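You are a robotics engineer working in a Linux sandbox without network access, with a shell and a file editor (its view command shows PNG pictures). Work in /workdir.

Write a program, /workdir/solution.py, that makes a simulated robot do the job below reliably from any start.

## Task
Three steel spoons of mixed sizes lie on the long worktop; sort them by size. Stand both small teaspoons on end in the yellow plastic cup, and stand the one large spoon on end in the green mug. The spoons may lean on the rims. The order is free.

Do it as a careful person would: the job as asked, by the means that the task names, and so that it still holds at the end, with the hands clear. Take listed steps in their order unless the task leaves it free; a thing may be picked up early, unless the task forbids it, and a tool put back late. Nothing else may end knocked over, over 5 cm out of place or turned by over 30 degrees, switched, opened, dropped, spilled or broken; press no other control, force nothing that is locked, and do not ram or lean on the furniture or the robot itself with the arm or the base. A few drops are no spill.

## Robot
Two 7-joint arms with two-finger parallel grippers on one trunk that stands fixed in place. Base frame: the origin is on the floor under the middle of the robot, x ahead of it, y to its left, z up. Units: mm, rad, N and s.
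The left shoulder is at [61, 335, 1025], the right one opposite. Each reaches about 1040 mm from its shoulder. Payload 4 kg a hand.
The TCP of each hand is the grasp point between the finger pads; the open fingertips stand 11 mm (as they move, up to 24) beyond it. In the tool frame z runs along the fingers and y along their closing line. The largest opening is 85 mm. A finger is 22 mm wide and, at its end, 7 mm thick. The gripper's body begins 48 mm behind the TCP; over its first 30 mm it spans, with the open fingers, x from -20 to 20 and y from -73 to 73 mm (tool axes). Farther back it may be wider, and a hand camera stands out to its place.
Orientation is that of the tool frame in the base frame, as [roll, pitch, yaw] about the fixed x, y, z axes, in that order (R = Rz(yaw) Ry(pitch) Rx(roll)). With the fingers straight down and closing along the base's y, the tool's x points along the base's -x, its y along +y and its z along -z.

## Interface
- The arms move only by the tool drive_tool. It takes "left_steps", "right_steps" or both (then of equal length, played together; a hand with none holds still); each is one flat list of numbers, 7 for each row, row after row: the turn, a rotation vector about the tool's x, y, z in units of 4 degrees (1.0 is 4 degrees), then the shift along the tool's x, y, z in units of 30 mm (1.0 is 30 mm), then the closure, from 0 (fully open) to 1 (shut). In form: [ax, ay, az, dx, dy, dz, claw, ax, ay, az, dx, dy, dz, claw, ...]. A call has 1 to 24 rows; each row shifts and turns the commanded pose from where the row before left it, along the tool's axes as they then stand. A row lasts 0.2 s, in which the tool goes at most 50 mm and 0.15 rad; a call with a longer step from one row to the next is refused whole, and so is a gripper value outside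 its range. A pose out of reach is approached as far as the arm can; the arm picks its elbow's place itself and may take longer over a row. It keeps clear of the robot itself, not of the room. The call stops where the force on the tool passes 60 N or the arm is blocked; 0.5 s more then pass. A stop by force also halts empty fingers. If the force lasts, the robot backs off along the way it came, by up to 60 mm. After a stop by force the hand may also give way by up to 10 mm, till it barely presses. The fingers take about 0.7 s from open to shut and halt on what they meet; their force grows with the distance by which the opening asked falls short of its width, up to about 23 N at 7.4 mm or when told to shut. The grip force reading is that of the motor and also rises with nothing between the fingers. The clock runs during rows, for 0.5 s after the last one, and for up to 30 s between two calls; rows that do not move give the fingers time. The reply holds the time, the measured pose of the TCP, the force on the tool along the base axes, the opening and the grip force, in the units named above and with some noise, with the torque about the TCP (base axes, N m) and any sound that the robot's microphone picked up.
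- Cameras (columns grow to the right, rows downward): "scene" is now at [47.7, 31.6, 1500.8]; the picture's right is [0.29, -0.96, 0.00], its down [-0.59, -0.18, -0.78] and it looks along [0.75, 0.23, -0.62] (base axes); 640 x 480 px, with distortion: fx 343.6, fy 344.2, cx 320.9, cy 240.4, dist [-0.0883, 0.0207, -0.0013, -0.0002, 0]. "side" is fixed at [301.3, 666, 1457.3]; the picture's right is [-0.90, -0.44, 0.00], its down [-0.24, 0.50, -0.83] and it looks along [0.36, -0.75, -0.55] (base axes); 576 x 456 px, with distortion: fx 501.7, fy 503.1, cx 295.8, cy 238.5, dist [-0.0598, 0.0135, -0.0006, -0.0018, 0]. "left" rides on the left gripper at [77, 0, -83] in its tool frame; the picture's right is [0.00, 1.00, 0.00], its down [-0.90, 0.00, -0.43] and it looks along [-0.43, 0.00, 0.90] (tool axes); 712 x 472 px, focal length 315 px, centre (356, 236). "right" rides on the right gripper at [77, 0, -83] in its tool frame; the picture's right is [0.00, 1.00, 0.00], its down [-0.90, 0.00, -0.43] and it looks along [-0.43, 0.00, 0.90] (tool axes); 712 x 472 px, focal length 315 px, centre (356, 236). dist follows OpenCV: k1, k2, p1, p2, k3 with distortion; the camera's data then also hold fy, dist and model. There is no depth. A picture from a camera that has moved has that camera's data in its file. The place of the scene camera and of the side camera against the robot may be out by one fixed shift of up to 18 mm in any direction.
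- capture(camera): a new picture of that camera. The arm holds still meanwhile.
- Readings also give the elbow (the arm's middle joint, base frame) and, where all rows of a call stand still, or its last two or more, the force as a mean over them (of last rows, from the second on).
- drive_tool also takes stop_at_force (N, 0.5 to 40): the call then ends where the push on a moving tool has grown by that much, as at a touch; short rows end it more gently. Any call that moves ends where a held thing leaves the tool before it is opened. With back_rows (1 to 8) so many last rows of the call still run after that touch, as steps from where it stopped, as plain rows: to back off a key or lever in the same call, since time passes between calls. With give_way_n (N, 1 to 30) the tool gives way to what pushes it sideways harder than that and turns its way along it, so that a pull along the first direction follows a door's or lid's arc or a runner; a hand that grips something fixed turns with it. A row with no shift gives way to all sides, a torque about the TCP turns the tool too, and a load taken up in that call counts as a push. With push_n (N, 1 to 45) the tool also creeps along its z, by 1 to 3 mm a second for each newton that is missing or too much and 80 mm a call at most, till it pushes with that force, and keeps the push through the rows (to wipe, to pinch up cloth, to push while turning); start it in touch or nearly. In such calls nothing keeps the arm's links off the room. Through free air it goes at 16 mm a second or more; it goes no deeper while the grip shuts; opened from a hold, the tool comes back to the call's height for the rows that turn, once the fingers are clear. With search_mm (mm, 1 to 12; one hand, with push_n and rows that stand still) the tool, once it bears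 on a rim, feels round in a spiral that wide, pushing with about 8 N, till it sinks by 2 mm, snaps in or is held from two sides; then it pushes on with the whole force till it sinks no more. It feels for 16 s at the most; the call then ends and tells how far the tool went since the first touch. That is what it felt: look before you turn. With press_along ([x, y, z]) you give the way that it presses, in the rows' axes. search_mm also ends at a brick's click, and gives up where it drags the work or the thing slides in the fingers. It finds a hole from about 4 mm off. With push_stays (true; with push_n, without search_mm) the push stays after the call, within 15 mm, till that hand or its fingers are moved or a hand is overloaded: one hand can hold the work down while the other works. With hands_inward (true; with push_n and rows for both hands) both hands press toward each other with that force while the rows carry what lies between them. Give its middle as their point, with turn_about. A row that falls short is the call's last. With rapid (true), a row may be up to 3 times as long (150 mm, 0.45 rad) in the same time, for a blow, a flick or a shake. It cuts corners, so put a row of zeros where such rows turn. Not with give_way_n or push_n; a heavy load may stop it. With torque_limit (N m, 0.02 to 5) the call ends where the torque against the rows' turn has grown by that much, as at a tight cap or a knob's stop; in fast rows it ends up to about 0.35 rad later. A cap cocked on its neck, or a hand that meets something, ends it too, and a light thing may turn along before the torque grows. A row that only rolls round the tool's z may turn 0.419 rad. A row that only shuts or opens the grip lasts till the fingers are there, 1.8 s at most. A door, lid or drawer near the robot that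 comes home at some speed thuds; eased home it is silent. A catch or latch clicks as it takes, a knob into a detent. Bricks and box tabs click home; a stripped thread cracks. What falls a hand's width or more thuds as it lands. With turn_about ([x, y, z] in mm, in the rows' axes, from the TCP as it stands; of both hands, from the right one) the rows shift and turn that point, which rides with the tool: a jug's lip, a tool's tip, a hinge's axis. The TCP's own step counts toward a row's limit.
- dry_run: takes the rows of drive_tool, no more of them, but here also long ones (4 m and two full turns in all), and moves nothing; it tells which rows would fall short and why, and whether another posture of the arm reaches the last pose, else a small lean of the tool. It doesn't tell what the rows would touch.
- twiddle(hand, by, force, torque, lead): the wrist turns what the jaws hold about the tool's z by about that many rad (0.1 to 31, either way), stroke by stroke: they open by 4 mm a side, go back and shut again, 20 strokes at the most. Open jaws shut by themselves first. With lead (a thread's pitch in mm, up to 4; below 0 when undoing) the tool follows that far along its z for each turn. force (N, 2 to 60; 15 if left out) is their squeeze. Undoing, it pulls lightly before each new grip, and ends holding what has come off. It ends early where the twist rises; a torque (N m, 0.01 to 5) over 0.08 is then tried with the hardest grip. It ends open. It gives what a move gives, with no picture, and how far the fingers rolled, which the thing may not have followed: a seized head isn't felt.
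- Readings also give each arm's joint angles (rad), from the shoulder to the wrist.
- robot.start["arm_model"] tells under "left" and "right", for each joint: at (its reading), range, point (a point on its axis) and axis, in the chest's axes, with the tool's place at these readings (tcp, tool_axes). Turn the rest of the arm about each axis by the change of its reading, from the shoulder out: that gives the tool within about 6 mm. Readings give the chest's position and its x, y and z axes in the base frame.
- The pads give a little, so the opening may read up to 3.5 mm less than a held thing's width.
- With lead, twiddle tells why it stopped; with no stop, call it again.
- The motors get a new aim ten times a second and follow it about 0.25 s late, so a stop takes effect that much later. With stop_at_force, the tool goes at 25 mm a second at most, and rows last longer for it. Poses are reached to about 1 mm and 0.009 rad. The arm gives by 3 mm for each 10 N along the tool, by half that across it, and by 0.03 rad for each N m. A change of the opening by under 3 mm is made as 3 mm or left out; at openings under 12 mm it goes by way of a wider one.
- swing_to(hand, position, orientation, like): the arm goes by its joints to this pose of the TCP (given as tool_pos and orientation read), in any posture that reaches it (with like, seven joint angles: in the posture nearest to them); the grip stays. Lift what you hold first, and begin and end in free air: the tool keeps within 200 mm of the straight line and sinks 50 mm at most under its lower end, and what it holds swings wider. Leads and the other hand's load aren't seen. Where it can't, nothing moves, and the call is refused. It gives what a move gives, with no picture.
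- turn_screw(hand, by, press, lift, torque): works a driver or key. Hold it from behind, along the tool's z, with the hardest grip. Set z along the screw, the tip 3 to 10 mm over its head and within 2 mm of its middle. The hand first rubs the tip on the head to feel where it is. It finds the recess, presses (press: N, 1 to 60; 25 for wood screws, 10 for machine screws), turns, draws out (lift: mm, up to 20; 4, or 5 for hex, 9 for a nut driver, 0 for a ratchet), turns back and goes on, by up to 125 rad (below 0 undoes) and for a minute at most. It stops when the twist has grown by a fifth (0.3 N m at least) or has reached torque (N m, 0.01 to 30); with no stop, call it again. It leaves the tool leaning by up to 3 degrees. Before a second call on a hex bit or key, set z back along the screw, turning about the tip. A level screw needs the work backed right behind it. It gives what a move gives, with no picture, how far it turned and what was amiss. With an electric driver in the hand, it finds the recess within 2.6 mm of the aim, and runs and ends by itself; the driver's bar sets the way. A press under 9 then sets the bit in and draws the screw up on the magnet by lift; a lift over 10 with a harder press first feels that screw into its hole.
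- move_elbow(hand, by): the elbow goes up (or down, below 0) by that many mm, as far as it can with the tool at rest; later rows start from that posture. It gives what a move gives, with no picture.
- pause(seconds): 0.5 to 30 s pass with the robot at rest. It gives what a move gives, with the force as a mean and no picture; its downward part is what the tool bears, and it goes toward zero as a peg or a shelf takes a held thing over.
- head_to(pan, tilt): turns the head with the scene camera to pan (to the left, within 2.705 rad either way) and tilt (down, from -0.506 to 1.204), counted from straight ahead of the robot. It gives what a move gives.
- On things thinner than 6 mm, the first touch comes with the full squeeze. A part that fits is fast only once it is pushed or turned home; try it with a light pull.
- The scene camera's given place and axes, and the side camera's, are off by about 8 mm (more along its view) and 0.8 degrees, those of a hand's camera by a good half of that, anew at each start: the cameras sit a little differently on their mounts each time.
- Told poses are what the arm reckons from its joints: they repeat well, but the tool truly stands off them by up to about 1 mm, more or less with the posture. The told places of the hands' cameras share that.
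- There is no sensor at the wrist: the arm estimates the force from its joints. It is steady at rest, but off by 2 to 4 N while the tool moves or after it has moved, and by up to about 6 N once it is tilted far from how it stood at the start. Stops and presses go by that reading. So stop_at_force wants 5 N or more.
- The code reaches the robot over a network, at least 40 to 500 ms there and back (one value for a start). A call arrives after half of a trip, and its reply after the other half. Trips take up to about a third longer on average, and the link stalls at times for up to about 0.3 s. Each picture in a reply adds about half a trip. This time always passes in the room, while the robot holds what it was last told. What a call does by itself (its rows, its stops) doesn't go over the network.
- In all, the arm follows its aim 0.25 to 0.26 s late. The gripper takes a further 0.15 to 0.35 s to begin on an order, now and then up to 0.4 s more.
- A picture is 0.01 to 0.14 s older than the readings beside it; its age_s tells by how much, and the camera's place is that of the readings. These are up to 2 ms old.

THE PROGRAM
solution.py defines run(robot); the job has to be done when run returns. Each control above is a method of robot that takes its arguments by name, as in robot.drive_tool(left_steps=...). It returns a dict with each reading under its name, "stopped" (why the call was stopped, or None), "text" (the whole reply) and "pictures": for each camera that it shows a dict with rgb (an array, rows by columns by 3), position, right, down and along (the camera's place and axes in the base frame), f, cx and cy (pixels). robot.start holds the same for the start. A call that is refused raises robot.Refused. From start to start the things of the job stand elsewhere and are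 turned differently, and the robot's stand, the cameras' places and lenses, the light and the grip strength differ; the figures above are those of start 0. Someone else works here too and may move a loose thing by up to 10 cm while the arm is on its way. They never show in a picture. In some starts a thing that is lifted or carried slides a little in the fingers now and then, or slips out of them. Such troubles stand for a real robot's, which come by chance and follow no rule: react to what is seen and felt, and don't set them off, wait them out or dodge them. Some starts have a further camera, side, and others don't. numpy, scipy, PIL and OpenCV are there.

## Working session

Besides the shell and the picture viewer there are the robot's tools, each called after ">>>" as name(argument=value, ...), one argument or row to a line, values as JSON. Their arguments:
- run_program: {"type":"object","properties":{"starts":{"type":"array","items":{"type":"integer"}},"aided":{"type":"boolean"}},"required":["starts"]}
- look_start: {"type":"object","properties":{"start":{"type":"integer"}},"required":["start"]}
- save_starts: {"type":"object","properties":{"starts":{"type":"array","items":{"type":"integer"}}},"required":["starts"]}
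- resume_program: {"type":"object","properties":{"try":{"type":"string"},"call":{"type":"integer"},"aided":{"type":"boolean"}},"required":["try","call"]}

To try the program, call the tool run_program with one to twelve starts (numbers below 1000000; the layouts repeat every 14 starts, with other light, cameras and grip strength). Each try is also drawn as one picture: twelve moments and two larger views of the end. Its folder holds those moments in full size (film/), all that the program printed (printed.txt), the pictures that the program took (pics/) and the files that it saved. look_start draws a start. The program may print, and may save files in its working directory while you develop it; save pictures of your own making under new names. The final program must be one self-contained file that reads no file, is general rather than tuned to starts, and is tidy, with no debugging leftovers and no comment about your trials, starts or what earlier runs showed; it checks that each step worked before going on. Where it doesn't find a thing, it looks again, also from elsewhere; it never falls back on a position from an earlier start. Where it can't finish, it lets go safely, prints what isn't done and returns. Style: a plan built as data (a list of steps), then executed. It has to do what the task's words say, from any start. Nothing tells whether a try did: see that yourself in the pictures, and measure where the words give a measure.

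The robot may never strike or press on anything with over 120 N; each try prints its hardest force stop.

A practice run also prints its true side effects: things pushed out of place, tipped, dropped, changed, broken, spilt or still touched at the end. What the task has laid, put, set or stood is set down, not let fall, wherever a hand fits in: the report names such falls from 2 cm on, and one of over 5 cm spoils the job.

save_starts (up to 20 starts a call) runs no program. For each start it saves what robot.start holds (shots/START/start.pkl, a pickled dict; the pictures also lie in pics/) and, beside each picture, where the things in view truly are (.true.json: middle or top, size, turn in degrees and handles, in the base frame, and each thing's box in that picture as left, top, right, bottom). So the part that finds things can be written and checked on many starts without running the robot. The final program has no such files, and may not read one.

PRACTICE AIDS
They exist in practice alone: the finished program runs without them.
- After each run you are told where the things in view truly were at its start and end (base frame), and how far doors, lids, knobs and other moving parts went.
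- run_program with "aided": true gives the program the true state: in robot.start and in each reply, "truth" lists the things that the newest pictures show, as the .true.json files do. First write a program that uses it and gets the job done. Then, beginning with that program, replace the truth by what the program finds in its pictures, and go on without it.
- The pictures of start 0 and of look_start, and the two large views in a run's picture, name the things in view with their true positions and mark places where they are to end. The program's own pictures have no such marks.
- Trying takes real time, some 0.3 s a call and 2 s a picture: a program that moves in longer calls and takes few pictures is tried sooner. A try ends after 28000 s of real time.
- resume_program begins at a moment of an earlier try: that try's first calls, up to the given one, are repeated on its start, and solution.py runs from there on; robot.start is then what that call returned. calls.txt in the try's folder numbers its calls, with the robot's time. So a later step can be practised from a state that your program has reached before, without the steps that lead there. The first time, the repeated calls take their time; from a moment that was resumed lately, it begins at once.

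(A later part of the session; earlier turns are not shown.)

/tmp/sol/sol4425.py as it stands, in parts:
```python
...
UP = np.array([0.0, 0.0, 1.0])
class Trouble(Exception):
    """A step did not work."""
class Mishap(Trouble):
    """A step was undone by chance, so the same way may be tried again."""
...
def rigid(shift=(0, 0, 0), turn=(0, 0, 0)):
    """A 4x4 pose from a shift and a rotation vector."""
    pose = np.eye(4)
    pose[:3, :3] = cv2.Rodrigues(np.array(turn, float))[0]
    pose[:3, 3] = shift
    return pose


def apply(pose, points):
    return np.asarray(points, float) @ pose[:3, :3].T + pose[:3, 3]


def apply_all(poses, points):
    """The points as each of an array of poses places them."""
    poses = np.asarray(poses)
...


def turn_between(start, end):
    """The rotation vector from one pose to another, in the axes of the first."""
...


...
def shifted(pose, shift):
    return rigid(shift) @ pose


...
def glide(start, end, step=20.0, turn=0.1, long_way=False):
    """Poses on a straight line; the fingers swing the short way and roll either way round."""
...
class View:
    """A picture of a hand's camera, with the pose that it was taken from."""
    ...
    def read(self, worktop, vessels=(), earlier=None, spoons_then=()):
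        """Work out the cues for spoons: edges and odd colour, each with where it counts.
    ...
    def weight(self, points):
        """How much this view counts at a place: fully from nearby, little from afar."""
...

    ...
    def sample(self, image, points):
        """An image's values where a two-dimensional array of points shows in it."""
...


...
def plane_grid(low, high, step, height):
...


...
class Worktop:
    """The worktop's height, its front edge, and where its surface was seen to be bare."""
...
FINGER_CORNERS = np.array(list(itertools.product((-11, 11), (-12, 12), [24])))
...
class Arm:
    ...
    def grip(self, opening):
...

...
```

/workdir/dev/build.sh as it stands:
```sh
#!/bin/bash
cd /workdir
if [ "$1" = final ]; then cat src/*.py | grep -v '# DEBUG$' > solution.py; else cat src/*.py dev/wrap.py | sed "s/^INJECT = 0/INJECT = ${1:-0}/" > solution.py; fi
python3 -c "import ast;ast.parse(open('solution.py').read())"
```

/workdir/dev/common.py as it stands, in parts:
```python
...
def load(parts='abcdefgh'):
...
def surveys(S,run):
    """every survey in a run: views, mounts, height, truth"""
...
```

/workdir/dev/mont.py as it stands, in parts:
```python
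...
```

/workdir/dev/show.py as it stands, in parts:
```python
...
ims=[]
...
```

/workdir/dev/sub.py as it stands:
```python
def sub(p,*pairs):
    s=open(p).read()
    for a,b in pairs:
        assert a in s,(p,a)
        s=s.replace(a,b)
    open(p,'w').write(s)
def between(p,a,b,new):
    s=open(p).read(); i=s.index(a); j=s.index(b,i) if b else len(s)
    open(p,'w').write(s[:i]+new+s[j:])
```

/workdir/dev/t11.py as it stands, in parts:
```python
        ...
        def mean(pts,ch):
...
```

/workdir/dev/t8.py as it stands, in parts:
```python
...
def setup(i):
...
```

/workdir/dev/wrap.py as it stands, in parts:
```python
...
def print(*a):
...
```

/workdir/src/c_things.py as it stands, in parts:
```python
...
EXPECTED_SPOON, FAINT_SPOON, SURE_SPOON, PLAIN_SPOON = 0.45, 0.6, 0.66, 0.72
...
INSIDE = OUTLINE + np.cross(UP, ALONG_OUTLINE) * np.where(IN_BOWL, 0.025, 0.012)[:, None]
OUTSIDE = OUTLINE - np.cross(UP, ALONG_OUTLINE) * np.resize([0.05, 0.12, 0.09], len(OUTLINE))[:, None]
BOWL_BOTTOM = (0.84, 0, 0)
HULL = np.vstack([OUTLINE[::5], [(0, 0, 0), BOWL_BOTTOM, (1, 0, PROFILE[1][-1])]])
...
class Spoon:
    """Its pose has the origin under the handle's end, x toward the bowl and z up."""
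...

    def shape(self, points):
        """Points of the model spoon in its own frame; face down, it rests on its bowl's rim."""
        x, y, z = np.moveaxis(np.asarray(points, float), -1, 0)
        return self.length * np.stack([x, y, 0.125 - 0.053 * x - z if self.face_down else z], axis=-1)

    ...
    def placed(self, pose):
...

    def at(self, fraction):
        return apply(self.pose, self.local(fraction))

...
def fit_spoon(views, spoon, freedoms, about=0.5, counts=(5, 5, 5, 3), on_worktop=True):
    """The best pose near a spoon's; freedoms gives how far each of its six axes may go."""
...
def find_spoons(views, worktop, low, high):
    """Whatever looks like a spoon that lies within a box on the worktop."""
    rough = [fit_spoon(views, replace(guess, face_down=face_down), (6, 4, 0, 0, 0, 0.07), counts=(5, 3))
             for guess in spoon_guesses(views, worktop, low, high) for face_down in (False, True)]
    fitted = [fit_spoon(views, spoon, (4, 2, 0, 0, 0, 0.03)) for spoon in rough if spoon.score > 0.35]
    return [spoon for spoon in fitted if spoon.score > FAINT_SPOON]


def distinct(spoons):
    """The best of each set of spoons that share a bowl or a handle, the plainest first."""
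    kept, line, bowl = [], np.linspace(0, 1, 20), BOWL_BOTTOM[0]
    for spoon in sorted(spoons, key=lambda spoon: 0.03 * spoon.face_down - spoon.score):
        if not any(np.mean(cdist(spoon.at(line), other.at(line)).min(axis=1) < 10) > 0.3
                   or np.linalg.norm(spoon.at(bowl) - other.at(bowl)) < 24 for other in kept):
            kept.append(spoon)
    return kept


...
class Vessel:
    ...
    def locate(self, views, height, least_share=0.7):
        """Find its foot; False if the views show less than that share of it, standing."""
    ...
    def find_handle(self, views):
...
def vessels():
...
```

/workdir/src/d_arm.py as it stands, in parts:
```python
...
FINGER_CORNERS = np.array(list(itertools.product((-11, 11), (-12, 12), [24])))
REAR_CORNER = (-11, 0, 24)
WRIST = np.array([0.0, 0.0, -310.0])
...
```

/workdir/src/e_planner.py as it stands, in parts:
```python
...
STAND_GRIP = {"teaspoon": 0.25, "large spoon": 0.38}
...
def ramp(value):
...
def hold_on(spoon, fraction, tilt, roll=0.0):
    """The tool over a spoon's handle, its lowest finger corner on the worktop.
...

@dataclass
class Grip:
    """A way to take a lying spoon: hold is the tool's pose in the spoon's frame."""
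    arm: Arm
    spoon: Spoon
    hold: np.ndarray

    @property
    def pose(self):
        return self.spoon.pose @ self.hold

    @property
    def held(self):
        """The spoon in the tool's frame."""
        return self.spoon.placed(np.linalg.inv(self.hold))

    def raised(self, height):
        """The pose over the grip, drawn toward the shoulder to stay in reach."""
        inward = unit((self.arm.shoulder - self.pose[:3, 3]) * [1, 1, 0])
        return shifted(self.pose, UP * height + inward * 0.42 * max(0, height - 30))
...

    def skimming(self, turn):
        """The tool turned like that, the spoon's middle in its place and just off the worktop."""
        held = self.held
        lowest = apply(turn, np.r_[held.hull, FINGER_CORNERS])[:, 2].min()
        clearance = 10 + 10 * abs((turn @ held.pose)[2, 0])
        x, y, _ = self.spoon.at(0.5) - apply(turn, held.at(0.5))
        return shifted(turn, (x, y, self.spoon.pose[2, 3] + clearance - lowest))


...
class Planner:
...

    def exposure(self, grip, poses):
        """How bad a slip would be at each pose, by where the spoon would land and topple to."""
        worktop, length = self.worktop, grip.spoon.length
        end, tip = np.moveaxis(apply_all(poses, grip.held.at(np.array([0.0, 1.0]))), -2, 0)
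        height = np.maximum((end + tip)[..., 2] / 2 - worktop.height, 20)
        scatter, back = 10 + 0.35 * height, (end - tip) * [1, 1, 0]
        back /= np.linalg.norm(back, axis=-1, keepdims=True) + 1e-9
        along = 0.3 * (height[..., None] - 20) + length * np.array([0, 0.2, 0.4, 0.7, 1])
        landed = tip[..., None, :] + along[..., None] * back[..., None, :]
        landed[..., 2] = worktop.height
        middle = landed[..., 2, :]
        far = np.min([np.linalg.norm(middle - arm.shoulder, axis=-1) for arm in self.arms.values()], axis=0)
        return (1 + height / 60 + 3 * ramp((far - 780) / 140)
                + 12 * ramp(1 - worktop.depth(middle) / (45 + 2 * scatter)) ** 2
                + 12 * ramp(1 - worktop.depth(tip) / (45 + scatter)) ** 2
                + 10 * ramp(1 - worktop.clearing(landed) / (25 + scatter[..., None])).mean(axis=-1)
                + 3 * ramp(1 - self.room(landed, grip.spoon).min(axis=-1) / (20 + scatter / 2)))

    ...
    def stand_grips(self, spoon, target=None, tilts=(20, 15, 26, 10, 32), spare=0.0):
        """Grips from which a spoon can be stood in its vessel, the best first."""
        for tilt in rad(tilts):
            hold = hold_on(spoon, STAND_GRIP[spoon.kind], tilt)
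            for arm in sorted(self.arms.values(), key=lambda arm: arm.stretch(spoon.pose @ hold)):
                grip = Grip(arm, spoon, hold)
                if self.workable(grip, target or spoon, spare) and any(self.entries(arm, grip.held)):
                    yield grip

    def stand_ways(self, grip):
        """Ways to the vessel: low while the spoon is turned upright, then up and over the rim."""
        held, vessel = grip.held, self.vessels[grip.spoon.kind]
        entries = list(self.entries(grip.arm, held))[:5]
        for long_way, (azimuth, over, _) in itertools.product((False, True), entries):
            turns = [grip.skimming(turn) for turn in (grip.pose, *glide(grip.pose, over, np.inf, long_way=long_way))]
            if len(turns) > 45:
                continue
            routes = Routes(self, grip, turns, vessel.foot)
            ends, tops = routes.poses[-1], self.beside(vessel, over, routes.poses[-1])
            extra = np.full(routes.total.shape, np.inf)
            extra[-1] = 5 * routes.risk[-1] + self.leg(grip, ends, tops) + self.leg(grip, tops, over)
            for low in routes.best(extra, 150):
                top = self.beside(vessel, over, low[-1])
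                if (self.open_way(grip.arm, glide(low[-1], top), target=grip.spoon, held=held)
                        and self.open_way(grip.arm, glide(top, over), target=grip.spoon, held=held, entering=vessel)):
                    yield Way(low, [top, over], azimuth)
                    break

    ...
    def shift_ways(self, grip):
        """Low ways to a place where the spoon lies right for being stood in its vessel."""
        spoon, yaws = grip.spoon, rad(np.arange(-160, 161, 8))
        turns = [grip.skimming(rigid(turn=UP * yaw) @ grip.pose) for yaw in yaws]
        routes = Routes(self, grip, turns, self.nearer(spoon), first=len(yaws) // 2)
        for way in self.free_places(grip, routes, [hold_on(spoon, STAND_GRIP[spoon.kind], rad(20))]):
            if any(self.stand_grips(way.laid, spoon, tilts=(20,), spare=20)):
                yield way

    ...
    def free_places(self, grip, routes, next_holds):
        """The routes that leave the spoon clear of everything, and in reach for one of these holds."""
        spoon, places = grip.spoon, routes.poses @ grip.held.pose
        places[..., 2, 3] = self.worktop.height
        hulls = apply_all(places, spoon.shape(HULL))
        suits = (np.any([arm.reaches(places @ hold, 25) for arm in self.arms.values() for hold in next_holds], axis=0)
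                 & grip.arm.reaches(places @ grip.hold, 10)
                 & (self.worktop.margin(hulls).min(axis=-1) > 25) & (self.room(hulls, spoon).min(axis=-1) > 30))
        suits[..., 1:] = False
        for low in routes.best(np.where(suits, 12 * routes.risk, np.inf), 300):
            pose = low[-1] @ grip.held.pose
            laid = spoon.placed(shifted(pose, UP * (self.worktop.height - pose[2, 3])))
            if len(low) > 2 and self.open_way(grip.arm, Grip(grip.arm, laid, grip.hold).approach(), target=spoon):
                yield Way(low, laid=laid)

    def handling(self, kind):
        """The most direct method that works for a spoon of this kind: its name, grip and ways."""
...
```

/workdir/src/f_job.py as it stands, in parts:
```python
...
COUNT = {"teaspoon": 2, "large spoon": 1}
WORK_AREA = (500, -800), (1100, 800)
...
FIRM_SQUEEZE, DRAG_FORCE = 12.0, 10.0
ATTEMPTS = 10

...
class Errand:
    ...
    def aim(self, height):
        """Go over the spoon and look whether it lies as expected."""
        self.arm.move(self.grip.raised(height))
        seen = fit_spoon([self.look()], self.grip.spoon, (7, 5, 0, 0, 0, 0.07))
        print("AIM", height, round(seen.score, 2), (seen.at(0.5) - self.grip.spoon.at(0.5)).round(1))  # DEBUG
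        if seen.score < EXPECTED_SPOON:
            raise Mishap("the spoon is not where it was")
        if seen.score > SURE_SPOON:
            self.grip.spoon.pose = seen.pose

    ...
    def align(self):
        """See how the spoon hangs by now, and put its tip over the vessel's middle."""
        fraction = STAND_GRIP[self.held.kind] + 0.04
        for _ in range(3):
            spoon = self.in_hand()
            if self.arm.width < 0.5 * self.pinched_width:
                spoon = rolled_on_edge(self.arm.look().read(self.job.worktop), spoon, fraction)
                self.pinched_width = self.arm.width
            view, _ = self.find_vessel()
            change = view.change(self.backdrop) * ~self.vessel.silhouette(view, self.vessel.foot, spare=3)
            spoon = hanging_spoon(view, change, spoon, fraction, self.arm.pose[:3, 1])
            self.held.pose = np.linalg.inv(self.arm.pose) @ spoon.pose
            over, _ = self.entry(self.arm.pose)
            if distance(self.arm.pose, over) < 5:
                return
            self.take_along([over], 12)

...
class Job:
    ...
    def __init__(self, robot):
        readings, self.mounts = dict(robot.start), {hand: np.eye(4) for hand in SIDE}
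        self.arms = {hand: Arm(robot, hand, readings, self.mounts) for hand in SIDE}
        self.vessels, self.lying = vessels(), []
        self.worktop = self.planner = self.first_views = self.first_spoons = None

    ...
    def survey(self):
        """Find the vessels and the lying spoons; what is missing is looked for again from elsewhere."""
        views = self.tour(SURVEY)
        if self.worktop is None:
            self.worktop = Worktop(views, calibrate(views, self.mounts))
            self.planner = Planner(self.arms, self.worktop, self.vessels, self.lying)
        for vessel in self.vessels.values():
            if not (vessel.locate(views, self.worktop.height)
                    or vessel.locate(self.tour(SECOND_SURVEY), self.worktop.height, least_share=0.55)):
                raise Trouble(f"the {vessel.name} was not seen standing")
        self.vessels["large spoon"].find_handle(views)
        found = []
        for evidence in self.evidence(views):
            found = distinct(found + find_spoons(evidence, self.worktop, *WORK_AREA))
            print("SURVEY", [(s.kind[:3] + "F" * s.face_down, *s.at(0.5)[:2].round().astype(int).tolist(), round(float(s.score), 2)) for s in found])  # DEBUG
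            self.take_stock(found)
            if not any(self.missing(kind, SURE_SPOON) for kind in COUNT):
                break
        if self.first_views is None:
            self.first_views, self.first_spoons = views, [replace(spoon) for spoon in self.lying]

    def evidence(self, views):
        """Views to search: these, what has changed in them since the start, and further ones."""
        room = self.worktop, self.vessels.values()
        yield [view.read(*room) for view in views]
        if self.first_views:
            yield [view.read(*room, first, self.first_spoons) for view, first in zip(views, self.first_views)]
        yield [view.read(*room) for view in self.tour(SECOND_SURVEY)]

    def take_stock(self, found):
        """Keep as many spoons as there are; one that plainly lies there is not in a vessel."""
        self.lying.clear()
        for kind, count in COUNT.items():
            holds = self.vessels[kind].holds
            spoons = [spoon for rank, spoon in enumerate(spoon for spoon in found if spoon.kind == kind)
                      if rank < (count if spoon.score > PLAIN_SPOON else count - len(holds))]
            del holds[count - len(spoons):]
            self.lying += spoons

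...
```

```bash
cd /workdir && ls -la runs/012_start7/log.pkl && df -h /workdir /tmp | tail -2 && python3 - <<'E'
import sys; sys.path.insert(0,'dev')
from common import *
log=pickle.load(open('runs/012_start7/log.pkl','rb'))
for i,e in enumerate(log[:420]):
    if e['name']=='capture' and i>280: print(i,e['kw']['camera'][0],e['stack'][:3],end='; ')
print([t for t in log[300]['reply'].get('truth',[]) if t['name']=='spoon'] or [t for e in log[286:310] for t in e['reply'].get('truth',[]) if t['name']=='spoon'][:1])
pickle.dump(log[:420],open('runs/012_start7/log.pkl','wb'))
E
python3 dev/show.py 012_start7 a 3 0.75 all 286:318
```

```text
-rw-r--r-- 1 agent agent 330433508 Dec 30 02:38 runs/012_start7/log.pkl
/dev/vda        252G  5.8G   76G   8% /
/dev/vda        252G  5.8G   76G   8% /
281 r ['look', 'check_hold', 'stand']; 288 l ['tour', 'survey', 'stand']; 290 l ['tour', 'survey', 'stand']; 292 l ['tour', 'survey', 'stand']; 294 l ['tour', 'survey', 'stand']; 296 l ['tour', 'survey', 'stand']; 298 r ['tour', 'survey', 'stand']; 300 r ['tour', 'survey', 'stand']; 302 r ['tour', 'survey', 'stand']; 304 r ['tour', 'survey', 'stand']; 306 r ['tour', 'survey', 'stand']; 310 l ['look', 'aim', 'stand']; 315 l ['tour', 'survey', 'stand']; 317 l ['tour', 'survey', 'stand']; 319 l ['tour', 'survey', 'stand']; 321 l ['tour', 'survey', 'stand']; 323 l ['tour', 'survey', 'stand']; 325 r ['tour', 'survey', 'stand']; 327 r ['tour', 'survey', 'stand']; 329 r ['tour', 'survey', 'stand']; 331 r ['tour', 'survey', 'stand']; 333 r ['tour', 'survey', 'stand']; 337 r ['look', 'aim', 'stand']; 342 l ['tour', 'survey', 'stand']; 344 l ['tour', 'survey', 'stand']; 346 l ['tour', 'survey', 'stand']; 348 l ['tour', 'survey', 'stand']; 350 l ['tour', 'survey', 'stand']; 352 r ['tour', 'survey',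 'stand']; 354 r ['tour', 'survey', 'stand']; 356 r ['tour', 'survey', 'stand']; 358 r ['tour', 'survey', 'stand']; 360 r ['tour', 'survey', 'stand']; 364 r ['look', 'aim', 'stand']; 369 l ['tour', 'survey', 'stand']; 371 l ['tour', 'survey', 'stand']; 373 l ['tour', 'survey', 'stand']; 375 l ['tour', 'survey', 'stand']; 377 l ['tour', 'survey', 'stand']; 379 r ['tour', 'survey', 'stand']; 381 r ['tour', 'survey', 'stand']; 383 r ['tour', 'survey', 'stand']; 385 r ['tour', 'survey', 'stand']; 387 r ['tour', 'survey', 'stand']; 391 r ['look', 'aim', 'stand']; 396 l ['tour', 'survey', 'stand']; 398 l ['tour', 'survey', 'stand']; 400 l ['tour', 'survey', 'stand']; 402 l ['tour', 'survey', 'stand']; 404 l ['tour', 'survey', 'stand']; 406 r ['tour', 'survey', 'stand']; 408 r ['tour', 'survey', 'stand']; 410 r ['tour', 'survey', 'stand']; 412 r ['tour', 'survey', 'stand']; 414 r ['tour', 'survey', 'stand']; 418 r ['look', 'aim', 'stand']; [{'name': 'spoon', 'centre': [783.0, -152.0, 847.0], 'size': [189.0, 39.0, 18.0], 'yaw': 120.0, 'tilt': 39, 'foot_top_z': [780.0, 915.0], 'handles': [[793.0, -170.0, 863.0]]}]
13
```

View /workdir/v/a.png

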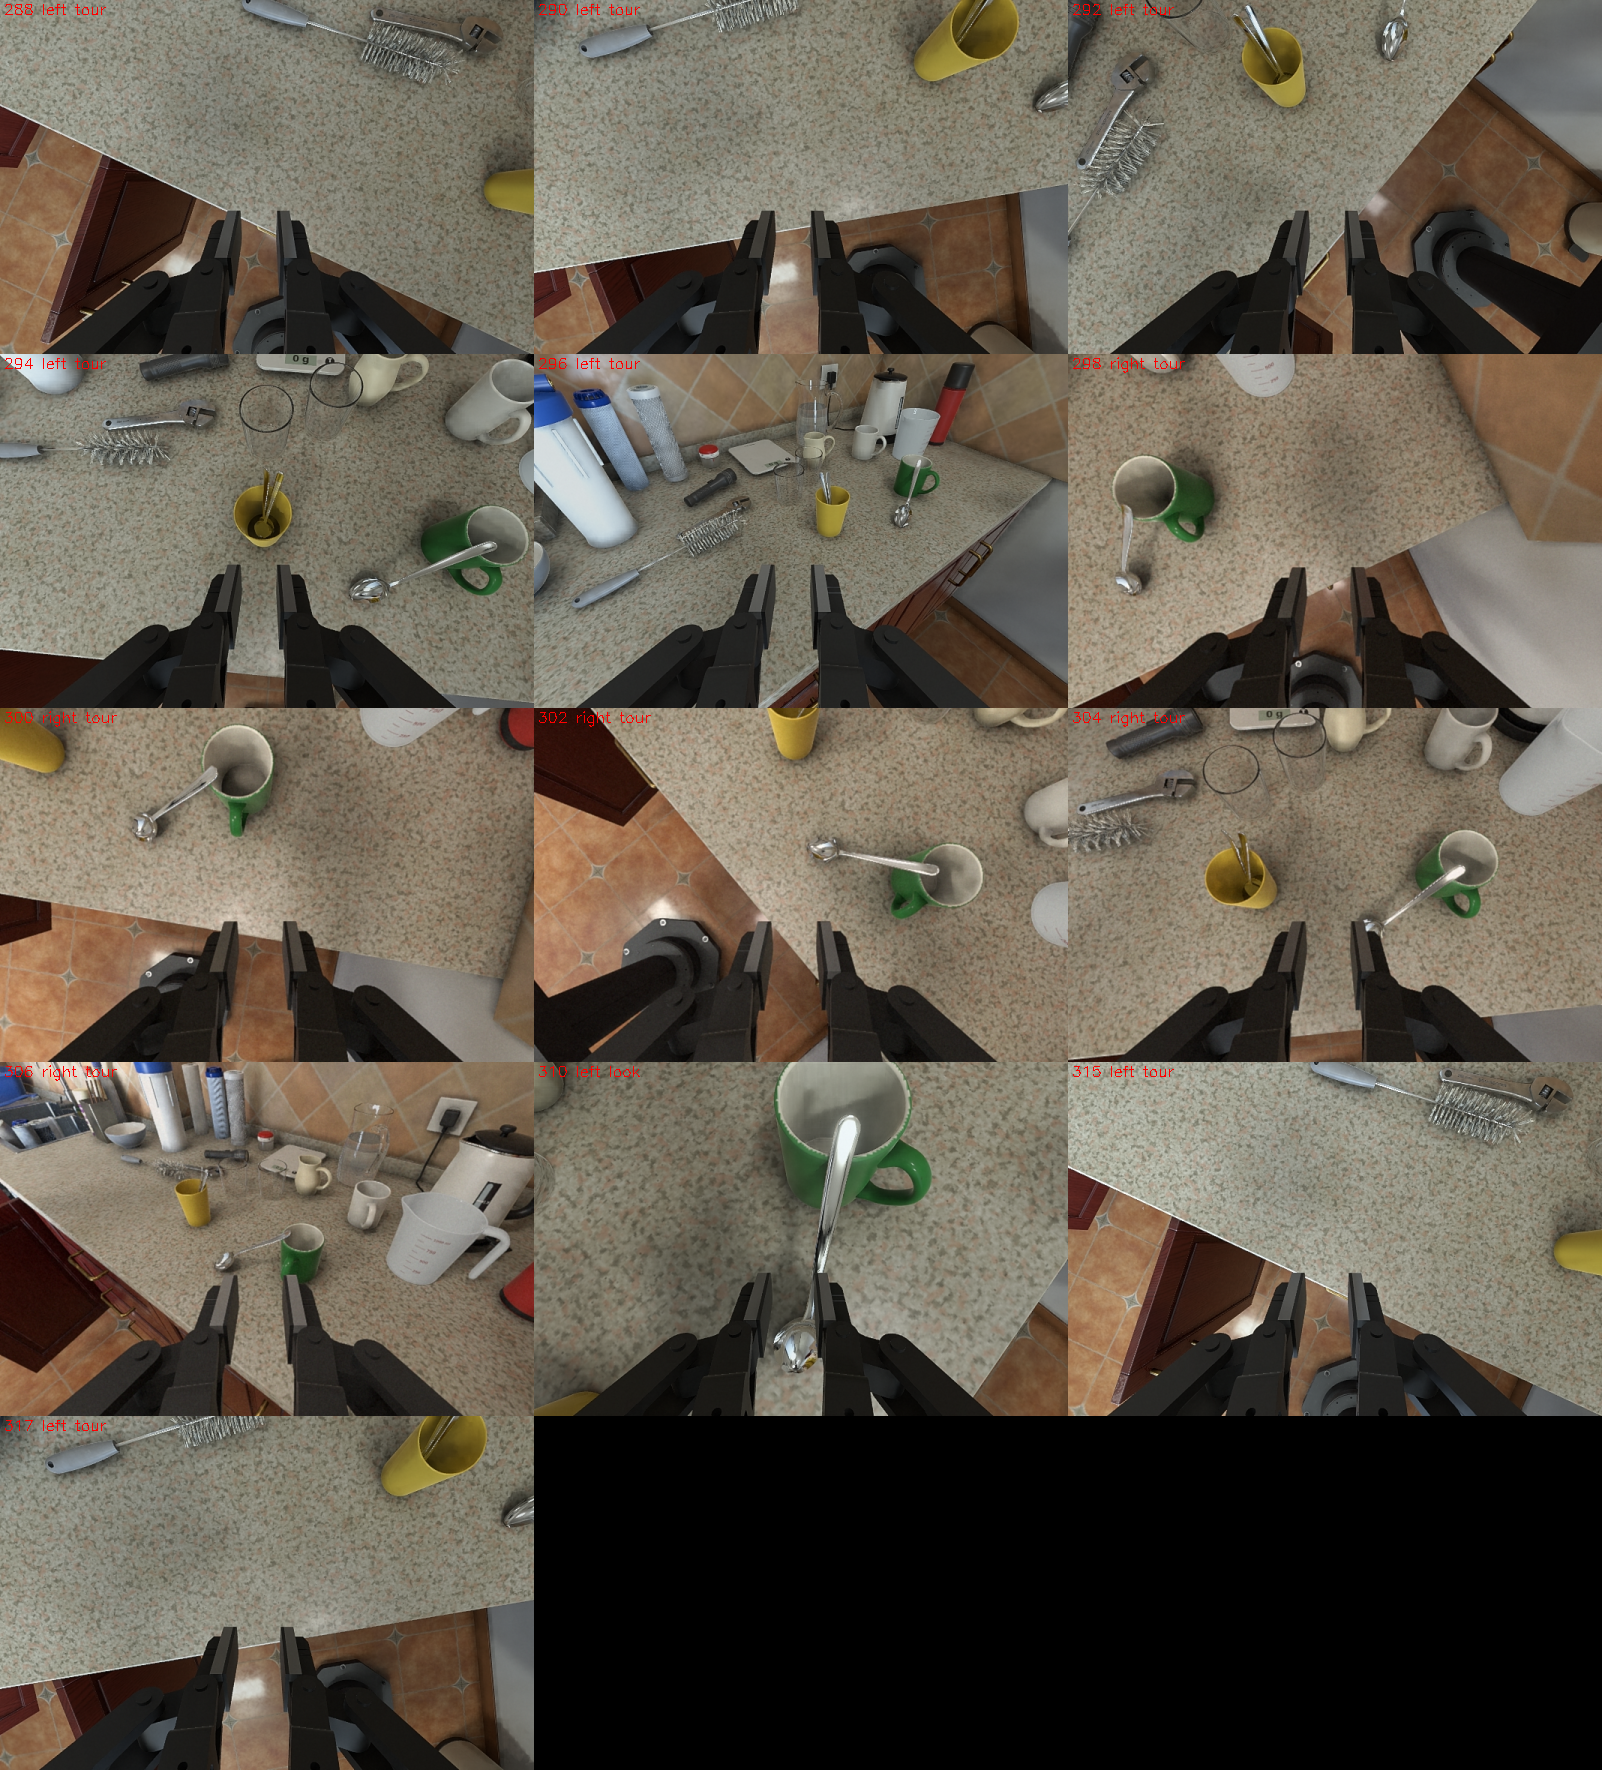

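```bash
cd /workdir && cp -r src /tmp/src_v3 && python3 - <<'E'
import sys; sys.path.insert(0,'dev')
from sub import *
sub('src/c_things.py',
('''def distinct(spoons):''','''def propped_poses(spoon, vessel):
    """Poses of a spoon with its bowl on the worktop and its handle against a vessel's wall or rim."""
    heel, length = rigid(-spoon.shape(HEEL)), HEEL[0] * spoon.length
    reach = vessel.top_radius + length
    for spot in plane_grid(vessel.foot - reach, vessel.foot + reach, 7, vessel.foot[2]).reshape(-1, 3):
        x, y, _ = spot - vessel.foot
        away = np.hypot(x, y)
        for aside in vessel.top_radius * np.linspace(-0.9, 0.9, 7) if vessel.top_radius + 10 < away < reach else ():
            run = np.sqrt(away ** 2 - aside ** 2) - np.sqrt(vessel.top_radius ** 2 - aside ** 2)
            pitch = min(np.arctan2(vessel.height + 4, run), np.arccos(min(run / length, 1)))
            yaw = np.arctan2(y, x) + np.arcsin(aside / away)
            yield rigid(spot, UP * yaw) @ rigid(turn=(0, pitch, 0)) @ heel


def find_propped(views, kind, vessel):
    """Whatever looks like a spoon of this kind that has toppled against a vessel."""
    found = []
    for spoon in (Spoon(kind, np.eye(4), face_down) for face_down in (False, True)):
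        poses = np.array(list(propped_poses(spoon, vessel)))
        inside, outside = (apply_all(poses, spoon.shape(points[::4])) for points in (INSIDE, OUTSIDE))
        scores = sum((view.sample(view.cues[..., 3], inside) - view.sample(view.cues[..., 3], outside)).mean(axis=1)
                     * view.weight(vessel.foot) for view in views)
        rough = [fit_spoon(views, spoon.placed(pose), (4, 4, 4, 0, 0.06, 0.06), counts=(3, 3))
                 for pose in poses[np.argsort(-scores)[:4]]]
        best = max(rough, key=lambda spoon: spoon.score)
        if best.score > 0.35:
            found.append(fit_spoon(views, best, (3, 2, 3, 0.15, 0.04, 0.03), counts=[3] * 8))
    return [spoon for spoon in found if spoon.score > FAINT_SPOON]


def distinct(spoons):'''),
("BOWL_BOTTOM = (0.84, 0, 0)","BOWL_BOTTOM, HEEL = (0.84, 0, 0), (0.97, 0, 0.04)"))
E
cat > dev/t26.py <<'E'
from common import *
import io,contextlib
S=load()
run=sys.argv[1]; sv=surveys(S,run)
views,mounts,z,truth=sv[0]; w=S.Worktop(views[:10],z); ves=S.vessels()
with contextlib.redirect_stdout(io.StringIO()):
    for v in ves.values(): v.locate(views[:10],z)
first=views[:10]; then=S.distinct(S.find_spoons([v.read(w,ves.values()) for v in first],w,*S.WORK_AREA))[:3]
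def show(s): return (s.kind[:3]+'F'*s.face_down,s.at(.5).round().tolist(),np.degrees(S.Rotation.from_matrix(s.pose[:3,:3]).as_euler('xyz')).round().tolist(),round(float(s.score),2))
for k in map(int,sys.argv[2:]):
    views,_,_,truth=sv[k]; views=views[:10]
    print(k,[(t['centre'],t['yaw'],t.get('tilt')) for t in truth if 'spoon' in t['name']])
    for name,ev in (('plain',lambda:[v.read(w,ves.values()) for v in views]),('change',lambda:[v.read(w,(),f,then) for v,f in zip(views,first)])):
        e=ev(); t=time.time()
        print(' ',name,'flat',[show(s) for s in S.distinct(S.find_spoons(e,w,*S.WORK_AREA))],round(time.time()-t))
        for kind in S.COUNT:
            for v in ves.values():
                t=time.time(); print('    ',kind,v.name,[show(s) for s in S.find_propped(e,kind,v)],round(time.time()-t))
E
python3 dev/t26.py 012_start7 3 5
```

```text
3 [([754.0, 205.0, 797.0], -116.0, 0), ([708.0, -37.0, 799.0], 48.0, 0), ([856.0, 62.0, 859.0], -164.0, 88)]
  plain flat [('lar', [708.0, -37.0, 805.0], [0.0, 0.0, 47.0], 0.95), ('tea', [753.0, 204.0, 801.0], [0.0, 0.0, -116.0], 0.92)] 8
     teaspoon yellow cup [] 2
     teaspoon green mug [] 2
     large spoon yellow cup [] 3
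     large spoon green mug [] 3
  change flat [('tea', [753.0, 204.0, 801.0], [0.0, 0.0, -116.0], 1.17)] 7
     teaspoon yellow cup [] 2
     teaspoon green mug [] 2
     large spoon yellow cup [] 3
     large spoon green mug [] 3
5 [([853.0, 53.0, 858.0], 156.0, 68), ([783.0, -152.0, 847.0], 120.0, 39), ([858.0, 58.0, 860.0], -166.0, 77)]
  plain flat [] 7
     teaspoon yellow cup [] 2
     teaspoon green mug [] 3
     large spoon yellow cup [] 3
     large spoon green mug [('lar', [780.0, -148.0, 851.0], [-6.0, 38.0, 120.0], 0.84), ('larF', [785.0, -152.0, 846.0], [-14.0, 30.0, 118.0], 0.7)] 6
  change flat [] 6
     teaspoon yellow cup [] 2
     teaspoon green mug [] 5
     large spoon yellow cup [] 3
     large spoon green mug [('lar', [780.0, -148.0, 851.0], [-7.0, 37.0, 120.0], 1.09), ('larF', [787.0, -153.0, 842.0], [-8.0, 28.0, 119.0], 0.98)] 6
```

```bash
cd /workdir && python3 - <<'E'
import sys; sys.path.insert(0,'dev')
from sub import *
between('src/e_planner.py','''
    def skimming(self, turn):''','''

@dataclass
class Way''','')
sub('src/e_planner.py',
('''    def exposure(self, grip, poses):''','''    def skimming(self, grip, turn):
        """The tool turned like that, the spoon's middle in its place and just off the worktop."""
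        held = grip.held
        lowest = apply(turn, np.r_[held.hull, FINGER_CORNERS])[:, 2].min()
        clearance = 10 + 10 * abs((turn @ held.pose)[2, 0])
        x, y, _ = grip.spoon.at(0.5) - apply(turn, held.at(0.5))
        return shifted(turn, (x, y, self.worktop.height + clearance - lowest))

    def exposure(self, grip, poses):'''),
("turns = [grip.skimming(turn) for turn in (grip.pose, *glide(grip.pose, over, np.inf, long_way=long_way))]",
 "turns = [self.skimming(grip, turn)\n                     for turn in (grip.pose, *glide(grip.pose, over, np.inf, long_way=long_way))]"),
("""        turns = [grip.skimming(rigid(turn=UP * yaw) @ grip.pose) for yaw in yaws]
""","""        levelling = turn_between(spoon.pose, spoon.flat(0).pose)
        turns = [self.skimming(grip, rigid(turn=UP * yaw) @ spoon.pose
                               @ rigid(turn=levelling * ramp(abs(yaw) / rad(45))) @ grip.hold) for yaw in yaws]
"""),
("""        suits[..., 1:] = False
""","""        suits &= places[..., 2, 2] > 0.9999
        suits[..., 1:] = False
"""),
("""            pose = low[-1] @ grip.held.pose
            laid = spoon.placed(shifted(pose, UP * (self.worktop.height - pose[2, 3])))
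""","""            laid = spoon.placed(low[-1] @ grip.held.pose).flat(self.worktop.height)
"""),
)
sub('src/c_things.py',
('''    def at(self, fraction):''','''    def flat(self, height):
        """The same spoon laid level at a height, its handle's end under where it is now."""
        yaw = np.arctan2(self.pose[1, 0], self.pose[0, 0])
        return self.placed(rigid((*self.pose[:2, 3], height), UP * yaw))

    def at(self, fraction):'''))
sub('src/f_job.py',
("""            raise Mishap("the spoon is not where it was")""","""            self.job.doubted.append(self.grip.spoon.hull)
            raise Trouble("the spoon is not where it was")"""),
("self.vessels, self.lying = vessels(), []","self.vessels, self.lying, self.doubted = vessels(), [], []"),
("found = distinct(found + find_spoons(evidence, self.worktop, *WORK_AREA))","found = distinct(found + self.search(evidence))"),
('''    def take_stock(self, found):''','''    def search(self, views):
        """The spoons in some views; one counts less each time that a close look did not bear it out."""
        found = find_spoons(views, self.worktop, *WORK_AREA)
        if self.first_views:
            for kind, vessel in itertools.product(COUNT, self.vessels.values()):
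                found += find_propped(views, kind, vessel)
        for spoon in found:
            spoon.score -= 0.1 * sum(np.abs(spoon.hull - hull).max() < 15 for hull in self.doubted)
        return [spoon for spoon in found if spoon.score > FAINT_SPOON]

    def take_stock(self, found):'''),
("yield [view.read(*room, first, self.first_spoons) for view, first in zip(views, self.first_views)]",
 "yield [view.read(self.worktop, (), first, self.first_spoons)\n                   for view, first in zip(views, self.first_views)]"),
("round(float(s.score), 2)) for s in found])","round(float(np.degrees(-s.pose[2, 0]))), round(float(s.score), 2)) for s in found])"),
)
sub('src/c_things.py',
("""    fitted = [fit_spoon(views, spoon, (4, 2, 0, 0, 0, 0.03)) for spoon in rough if spoon.score > 0.35]
    return [spoon for spoon in fitted if spoon.score > FAINT_SPOON]
""","""    return [fit_spoon(views, spoon, (4, 2, 0, 0, 0, 0.03)) for spoon in rough if spoon.score > 0.35]
"""),
("""counts=[3] * 8))
    return [spoon for spoon in found if spoon.score > FAINT_SPOON]
""","""counts=[3] * 8))
    return found
"""))
E
cat > dev/t27.py <<'E'
from t8 import *
import sys,collections
rng=np.random.default_rng(0); res=collections.Counter()
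for i in (0,3,6,7,9,11,12,13):
    job=setup(i); z=job.worktop.height
    for kind in S.COUNT:
        v=job.vessels[kind]; poses=np.array(list(S.propped_poses(S.Spoon(kind,np.eye(4)),v)))
        poses=poses[(poses[:,0,0]<0)&(np.abs(poses[:,1,0])<1.7*np.abs(poses[:,0,0]))]
        for p in poses[rng.integers(len(poses),size=3)]:
            job.lying[:]=[S.Spoon(kind,p)]; t=time.time()
            m,g,ways=job.planner.handling(kind)
            print(i,kind,'pitch',np.degrees(np.arcsin(-p[2,0])).round(),'yaw',np.degrees(np.arctan2(p[1,0],p[0,0])).round(),m,g and np.degrees(np.arcsin(g.hold[:2,2])).round(),g and len(next(ways(g)).low),round(time.time()-t)); res[kind,m]+=1
print(res)
E
time python3 dev/t27.py
```

```text
0 teaspoon pitch 67.0 yaw 131.0 None None None 32
0 teaspoon pitch -0.0 yaw -129.0 shift [-18.   0.] 6 1
0 teaspoon pitch 29.0 yaw -128.0 shift [ 0. -0.] 7 1
0 large spoon pitch 35.0 yaw 179.0 stand [10. -0.] 10 0
0 large spoon pitch 36.0 yaw -146.0 shift [ 0. -0.] 8 1
0 large spoon pitch 15.0 yaw -163.0 shift [-9.  0.] 10 1
3 teaspoon pitch 27.0 yaw 179.0 shift [ 0. -0.] 19 1
3 teaspoon pitch 17.0 yaw 174.0 shift [ 0. -0.] 17 1
3 teaspoon pitch 38.0 yaw -175.0 stand [15. -0.] 9 0
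3 large spoon pitch 45.0 yaw 122.0 None None None 1
3 large spoon pitch 39.0 yaw -130.0 None None None 10
3 large spoon pitch 61.0 yaw 148.0 None None None 1
6 teaspoon pitch 18.0 yaw 122.0 shift [ 0. -0.] 8 1
6 teaspoon pitch 57.0 yaw 152.0 shift [ 0. -0.] 12 1
6 teaspoon pitch 82.0 yaw 129.0 None None None 1
6 large spoon pitch 41.0 yaw 134.0 None None None 7
6 large spoon pitch 38.0 yaw 124.0 shift [-9.  0.] 8 1
6 large spoon pitch -0.0 yaw -131.0 shift [-36.   0.] 7 1
7 teaspoon pitch 49.0 yaw 135.0 stand [20. -0.] 8 0
7 teaspoon pitch 72.0 yaw 131.0 None None None 28
7 teaspoon pitch 49.0 yaw -169.0 stand [20. -0.] 7 0
7 large spoon pitch 40.0 yaw 121.0 None None None 7
7 large spoon pitch 49.0 yaw 145.0 None None None 1
7 large spoon pitch 8.0 yaw -167.0 stand [15. -0.] 13 0
9 teaspoon pitch 40.0 yaw -136.0 stand [20. -0.] 8 0
9 teaspoon pitch 51.0 yaw 142.0 shift [ 0. -0.] 8 1
9 teaspoon pitch 48.0 yaw 131.0 shift [ 0. -0.] 7 1
9 large spoon pitch -0.0 yaw 159.0 shift [ 0. -0.] 8 1
9 large spoon pitch 55.0 yaw 137.0 None None None 19
9 large spoon pitch 40.0 yaw 139.0 shift [ 0. -0.] 7 1
11 teaspoon pitch 73.0 yaw 161.0 None None None 28
11 teaspoon pitch 29.0 yaw 159.0 stand [10. -0.] 10 0
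11 teaspoon pitch 27.0 yaw 162.0 stand [10. -0.] 10 0
11 large spoon pitch 59.0 yaw -128.0 None None None 0
11 large spoon pitch 12.0 yaw -163.0 stand [10. -0.] 14 0
11 large spoon pitch 23.0 yaw 124.0 shift [-18.   0.] 7 1
12 teaspoon pitch 27.0 yaw 171.0 stand [10. -0.] 13 0
12 teaspoon pitch 39.0 yaw 147.0 stand [20. -0.] 9 0
12 teaspoon pitch 51.0 yaw -176.0 shift [ 0. -0.] 10 1
12 large spoon pitch 39.0 yaw 151.0 stand [20. -0.] 17 0
12 large spoon pitch 35.0 yaw -136.0 stand [20. -0.] 10 0
12 large spoon pitch -0.0 yaw -171.0 shift [ 0. -0.] 12 1
13 teaspoon pitch -0.0 yaw 177.0 shift [-18.   0.] 10 1
13 teaspoon pitch 37.0 yaw 179.0 stand [20. -0.] 9 0
13 teaspoon pitch 4.0 yaw -166.0 shift [-18.   0.] 9 1
13 large spoon pitch 54.0 yaw 180.0 None None None 17
13 large spoon pitch 41.0 yaw 142.0 stand [20. -0.] 19 0
13 large spoon pitch 35.0 yaw -125.0 stand [10. -0.] 17 1
Counter({('teaspoon', 'shift'): 11, ('teaspoon', 'stand'): 9, ('large spoon', None): 9, ('large spoon', 'shift'): 8, ('large spoon', 'stand'): 7, ('teaspoon', None): 4})
real	3m13.716s
user	3m10.675s
sys	0m3.350s
```

```bash
cd /workdir && python3 - <<'E'
import sys; sys.path.insert(0,'dev')
from sub import *
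sub('src/e_planner.py',
("""        for tilt in rad(tilts):
            hold = hold_on(spoon, STAND_GRIP[spoon.kind], tilt)
""","""        shares = (1, 0.5, 0.1) if spoon.pitch > rad(30) else (1,)
        for share, tilt in itertools.product(shares, rad(tilts)):
            hold = hold_on(spoon, share * STAND_GRIP[spoon.kind], tilt)
"""),
("ramp(abs(yaw) / rad(45))","ramp(abs(yaw) / rad(80))"))
sub('src/c_things.py',
('''    def shape(self, points):''','''    @property
    def pitch(self):
        return -np.arcsin(self.pose[2, 0])

    def shape(self, points):'''))
sub('src/f_job.py',
("fraction = STAND_GRIP[self.held.kind] + 0.04","fraction = apply(np.linalg.inv(self.held.pose), PINCH_POINT)[0] / self.held.length"),
("np.degrees(-s.pose[2, 0])","np.degrees(s.pitch)"))
sub('src/d_arm.py',("REAR_CORNER = (-11, 0, 24)","REAR_CORNER, PINCH_POINT = (-11, 0, 24), (-4, 0, 20)"))
E
time python3 dev/t27.py | grep "None"
cat > dev/t28.py <<'E'
from t8 import *
log=pickle.load(open('runs/012_start7/log.pkl','rb'))
sv=surveys(S,'012_start7'); views,mounts,z,_=sv[0]; w=S.Worktop(views[:10],z); ves=S.vessels()
with contextlib.redirect_stdout(io.StringIO()):
    for v in ves.values(): v.locate(views[:10],z)
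ves['large spoon'].find_handle(views[:10]); print(np.degrees(ves['large spoon'].handle))
e=[v.read(w,ves.values()) for v in sv[5][0][:10]]
sp=max(S.find_propped(e,'large spoon',ves['large spoon']),key=lambda s:s.score)
for i in (310,337,364,391):
    c=log[i]; v=S.View(c['kw']['camera'],c['reply']['pictures'][c['kw']['camera']],mounts)
    for vs in (ves.values(),()):
        f=S.fit_spoon([v.read(w,vs)],sp,(7,5,0,0,0,0.07)); print(i,round(f.score,2),f.at(.5)-sp.at(.5),end=' | ')
    print()
job=setup(7); job.lying[:]=[sp]; m,g,ways=job.planner.handling('large spoon'); print(m,g and (g.arm.hand,g.hold[:3,3],np.degrees(np.arcsin(g.hold[:2,2]))))
E
python3 dev/t28.py
```

```text
3 large spoon pitch 45.0 yaw 122.0 None None None 1
3 large spoon pitch 39.0 yaw -130.0 None None None 6
3 large spoon pitch 61.0 yaw 148.0 None None None 1
6 large spoon pitch 41.0 yaw 134.0 None None None 5
7 large spoon pitch 40.0 yaw 121.0 None None None 5
Counter({('teaspoon', 'stand'): 13, ('teaspoon', 'shift'): 11, ('large spoon', 'stand'): 11, ('large spoon', 'shift'): 8, ('large spoon', None): 5})
180.0
310 0.71 [2.62 1.6  0.35] | 310 0.8 [ 0.33 -0.58  0.52] | 
337 0.85 [ 0.55 -4.14  2.81] | 337 0.78 [ 0.43 -2.74  1.89] | 
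364 0.84 [ 0.49 -4.8   3.17] | 364 0.77 [-1.86 -1.12 -0.26] | 
391 0.88 [ 0.4  -2.32  1.62] | 391 0.85 [ 0.24 -2.44  1.61] | 
stand ('right', array([73.95,  0.  , 26.31]), array([20., -0.]))
real	1m2.556s
user	1m1.426s
sys	0m1.882s
```

```bash
cd /workdir && rm -f runs/011_start*/log.pkl.bak; sed -i 's/^ATTEMPTS = 10/ATTEMPTS = 10/' src/f_job.py; dev/build.sh 3 && grep -n "^INJECT" solution.py
```

```text
1471:INJECT = 3
```

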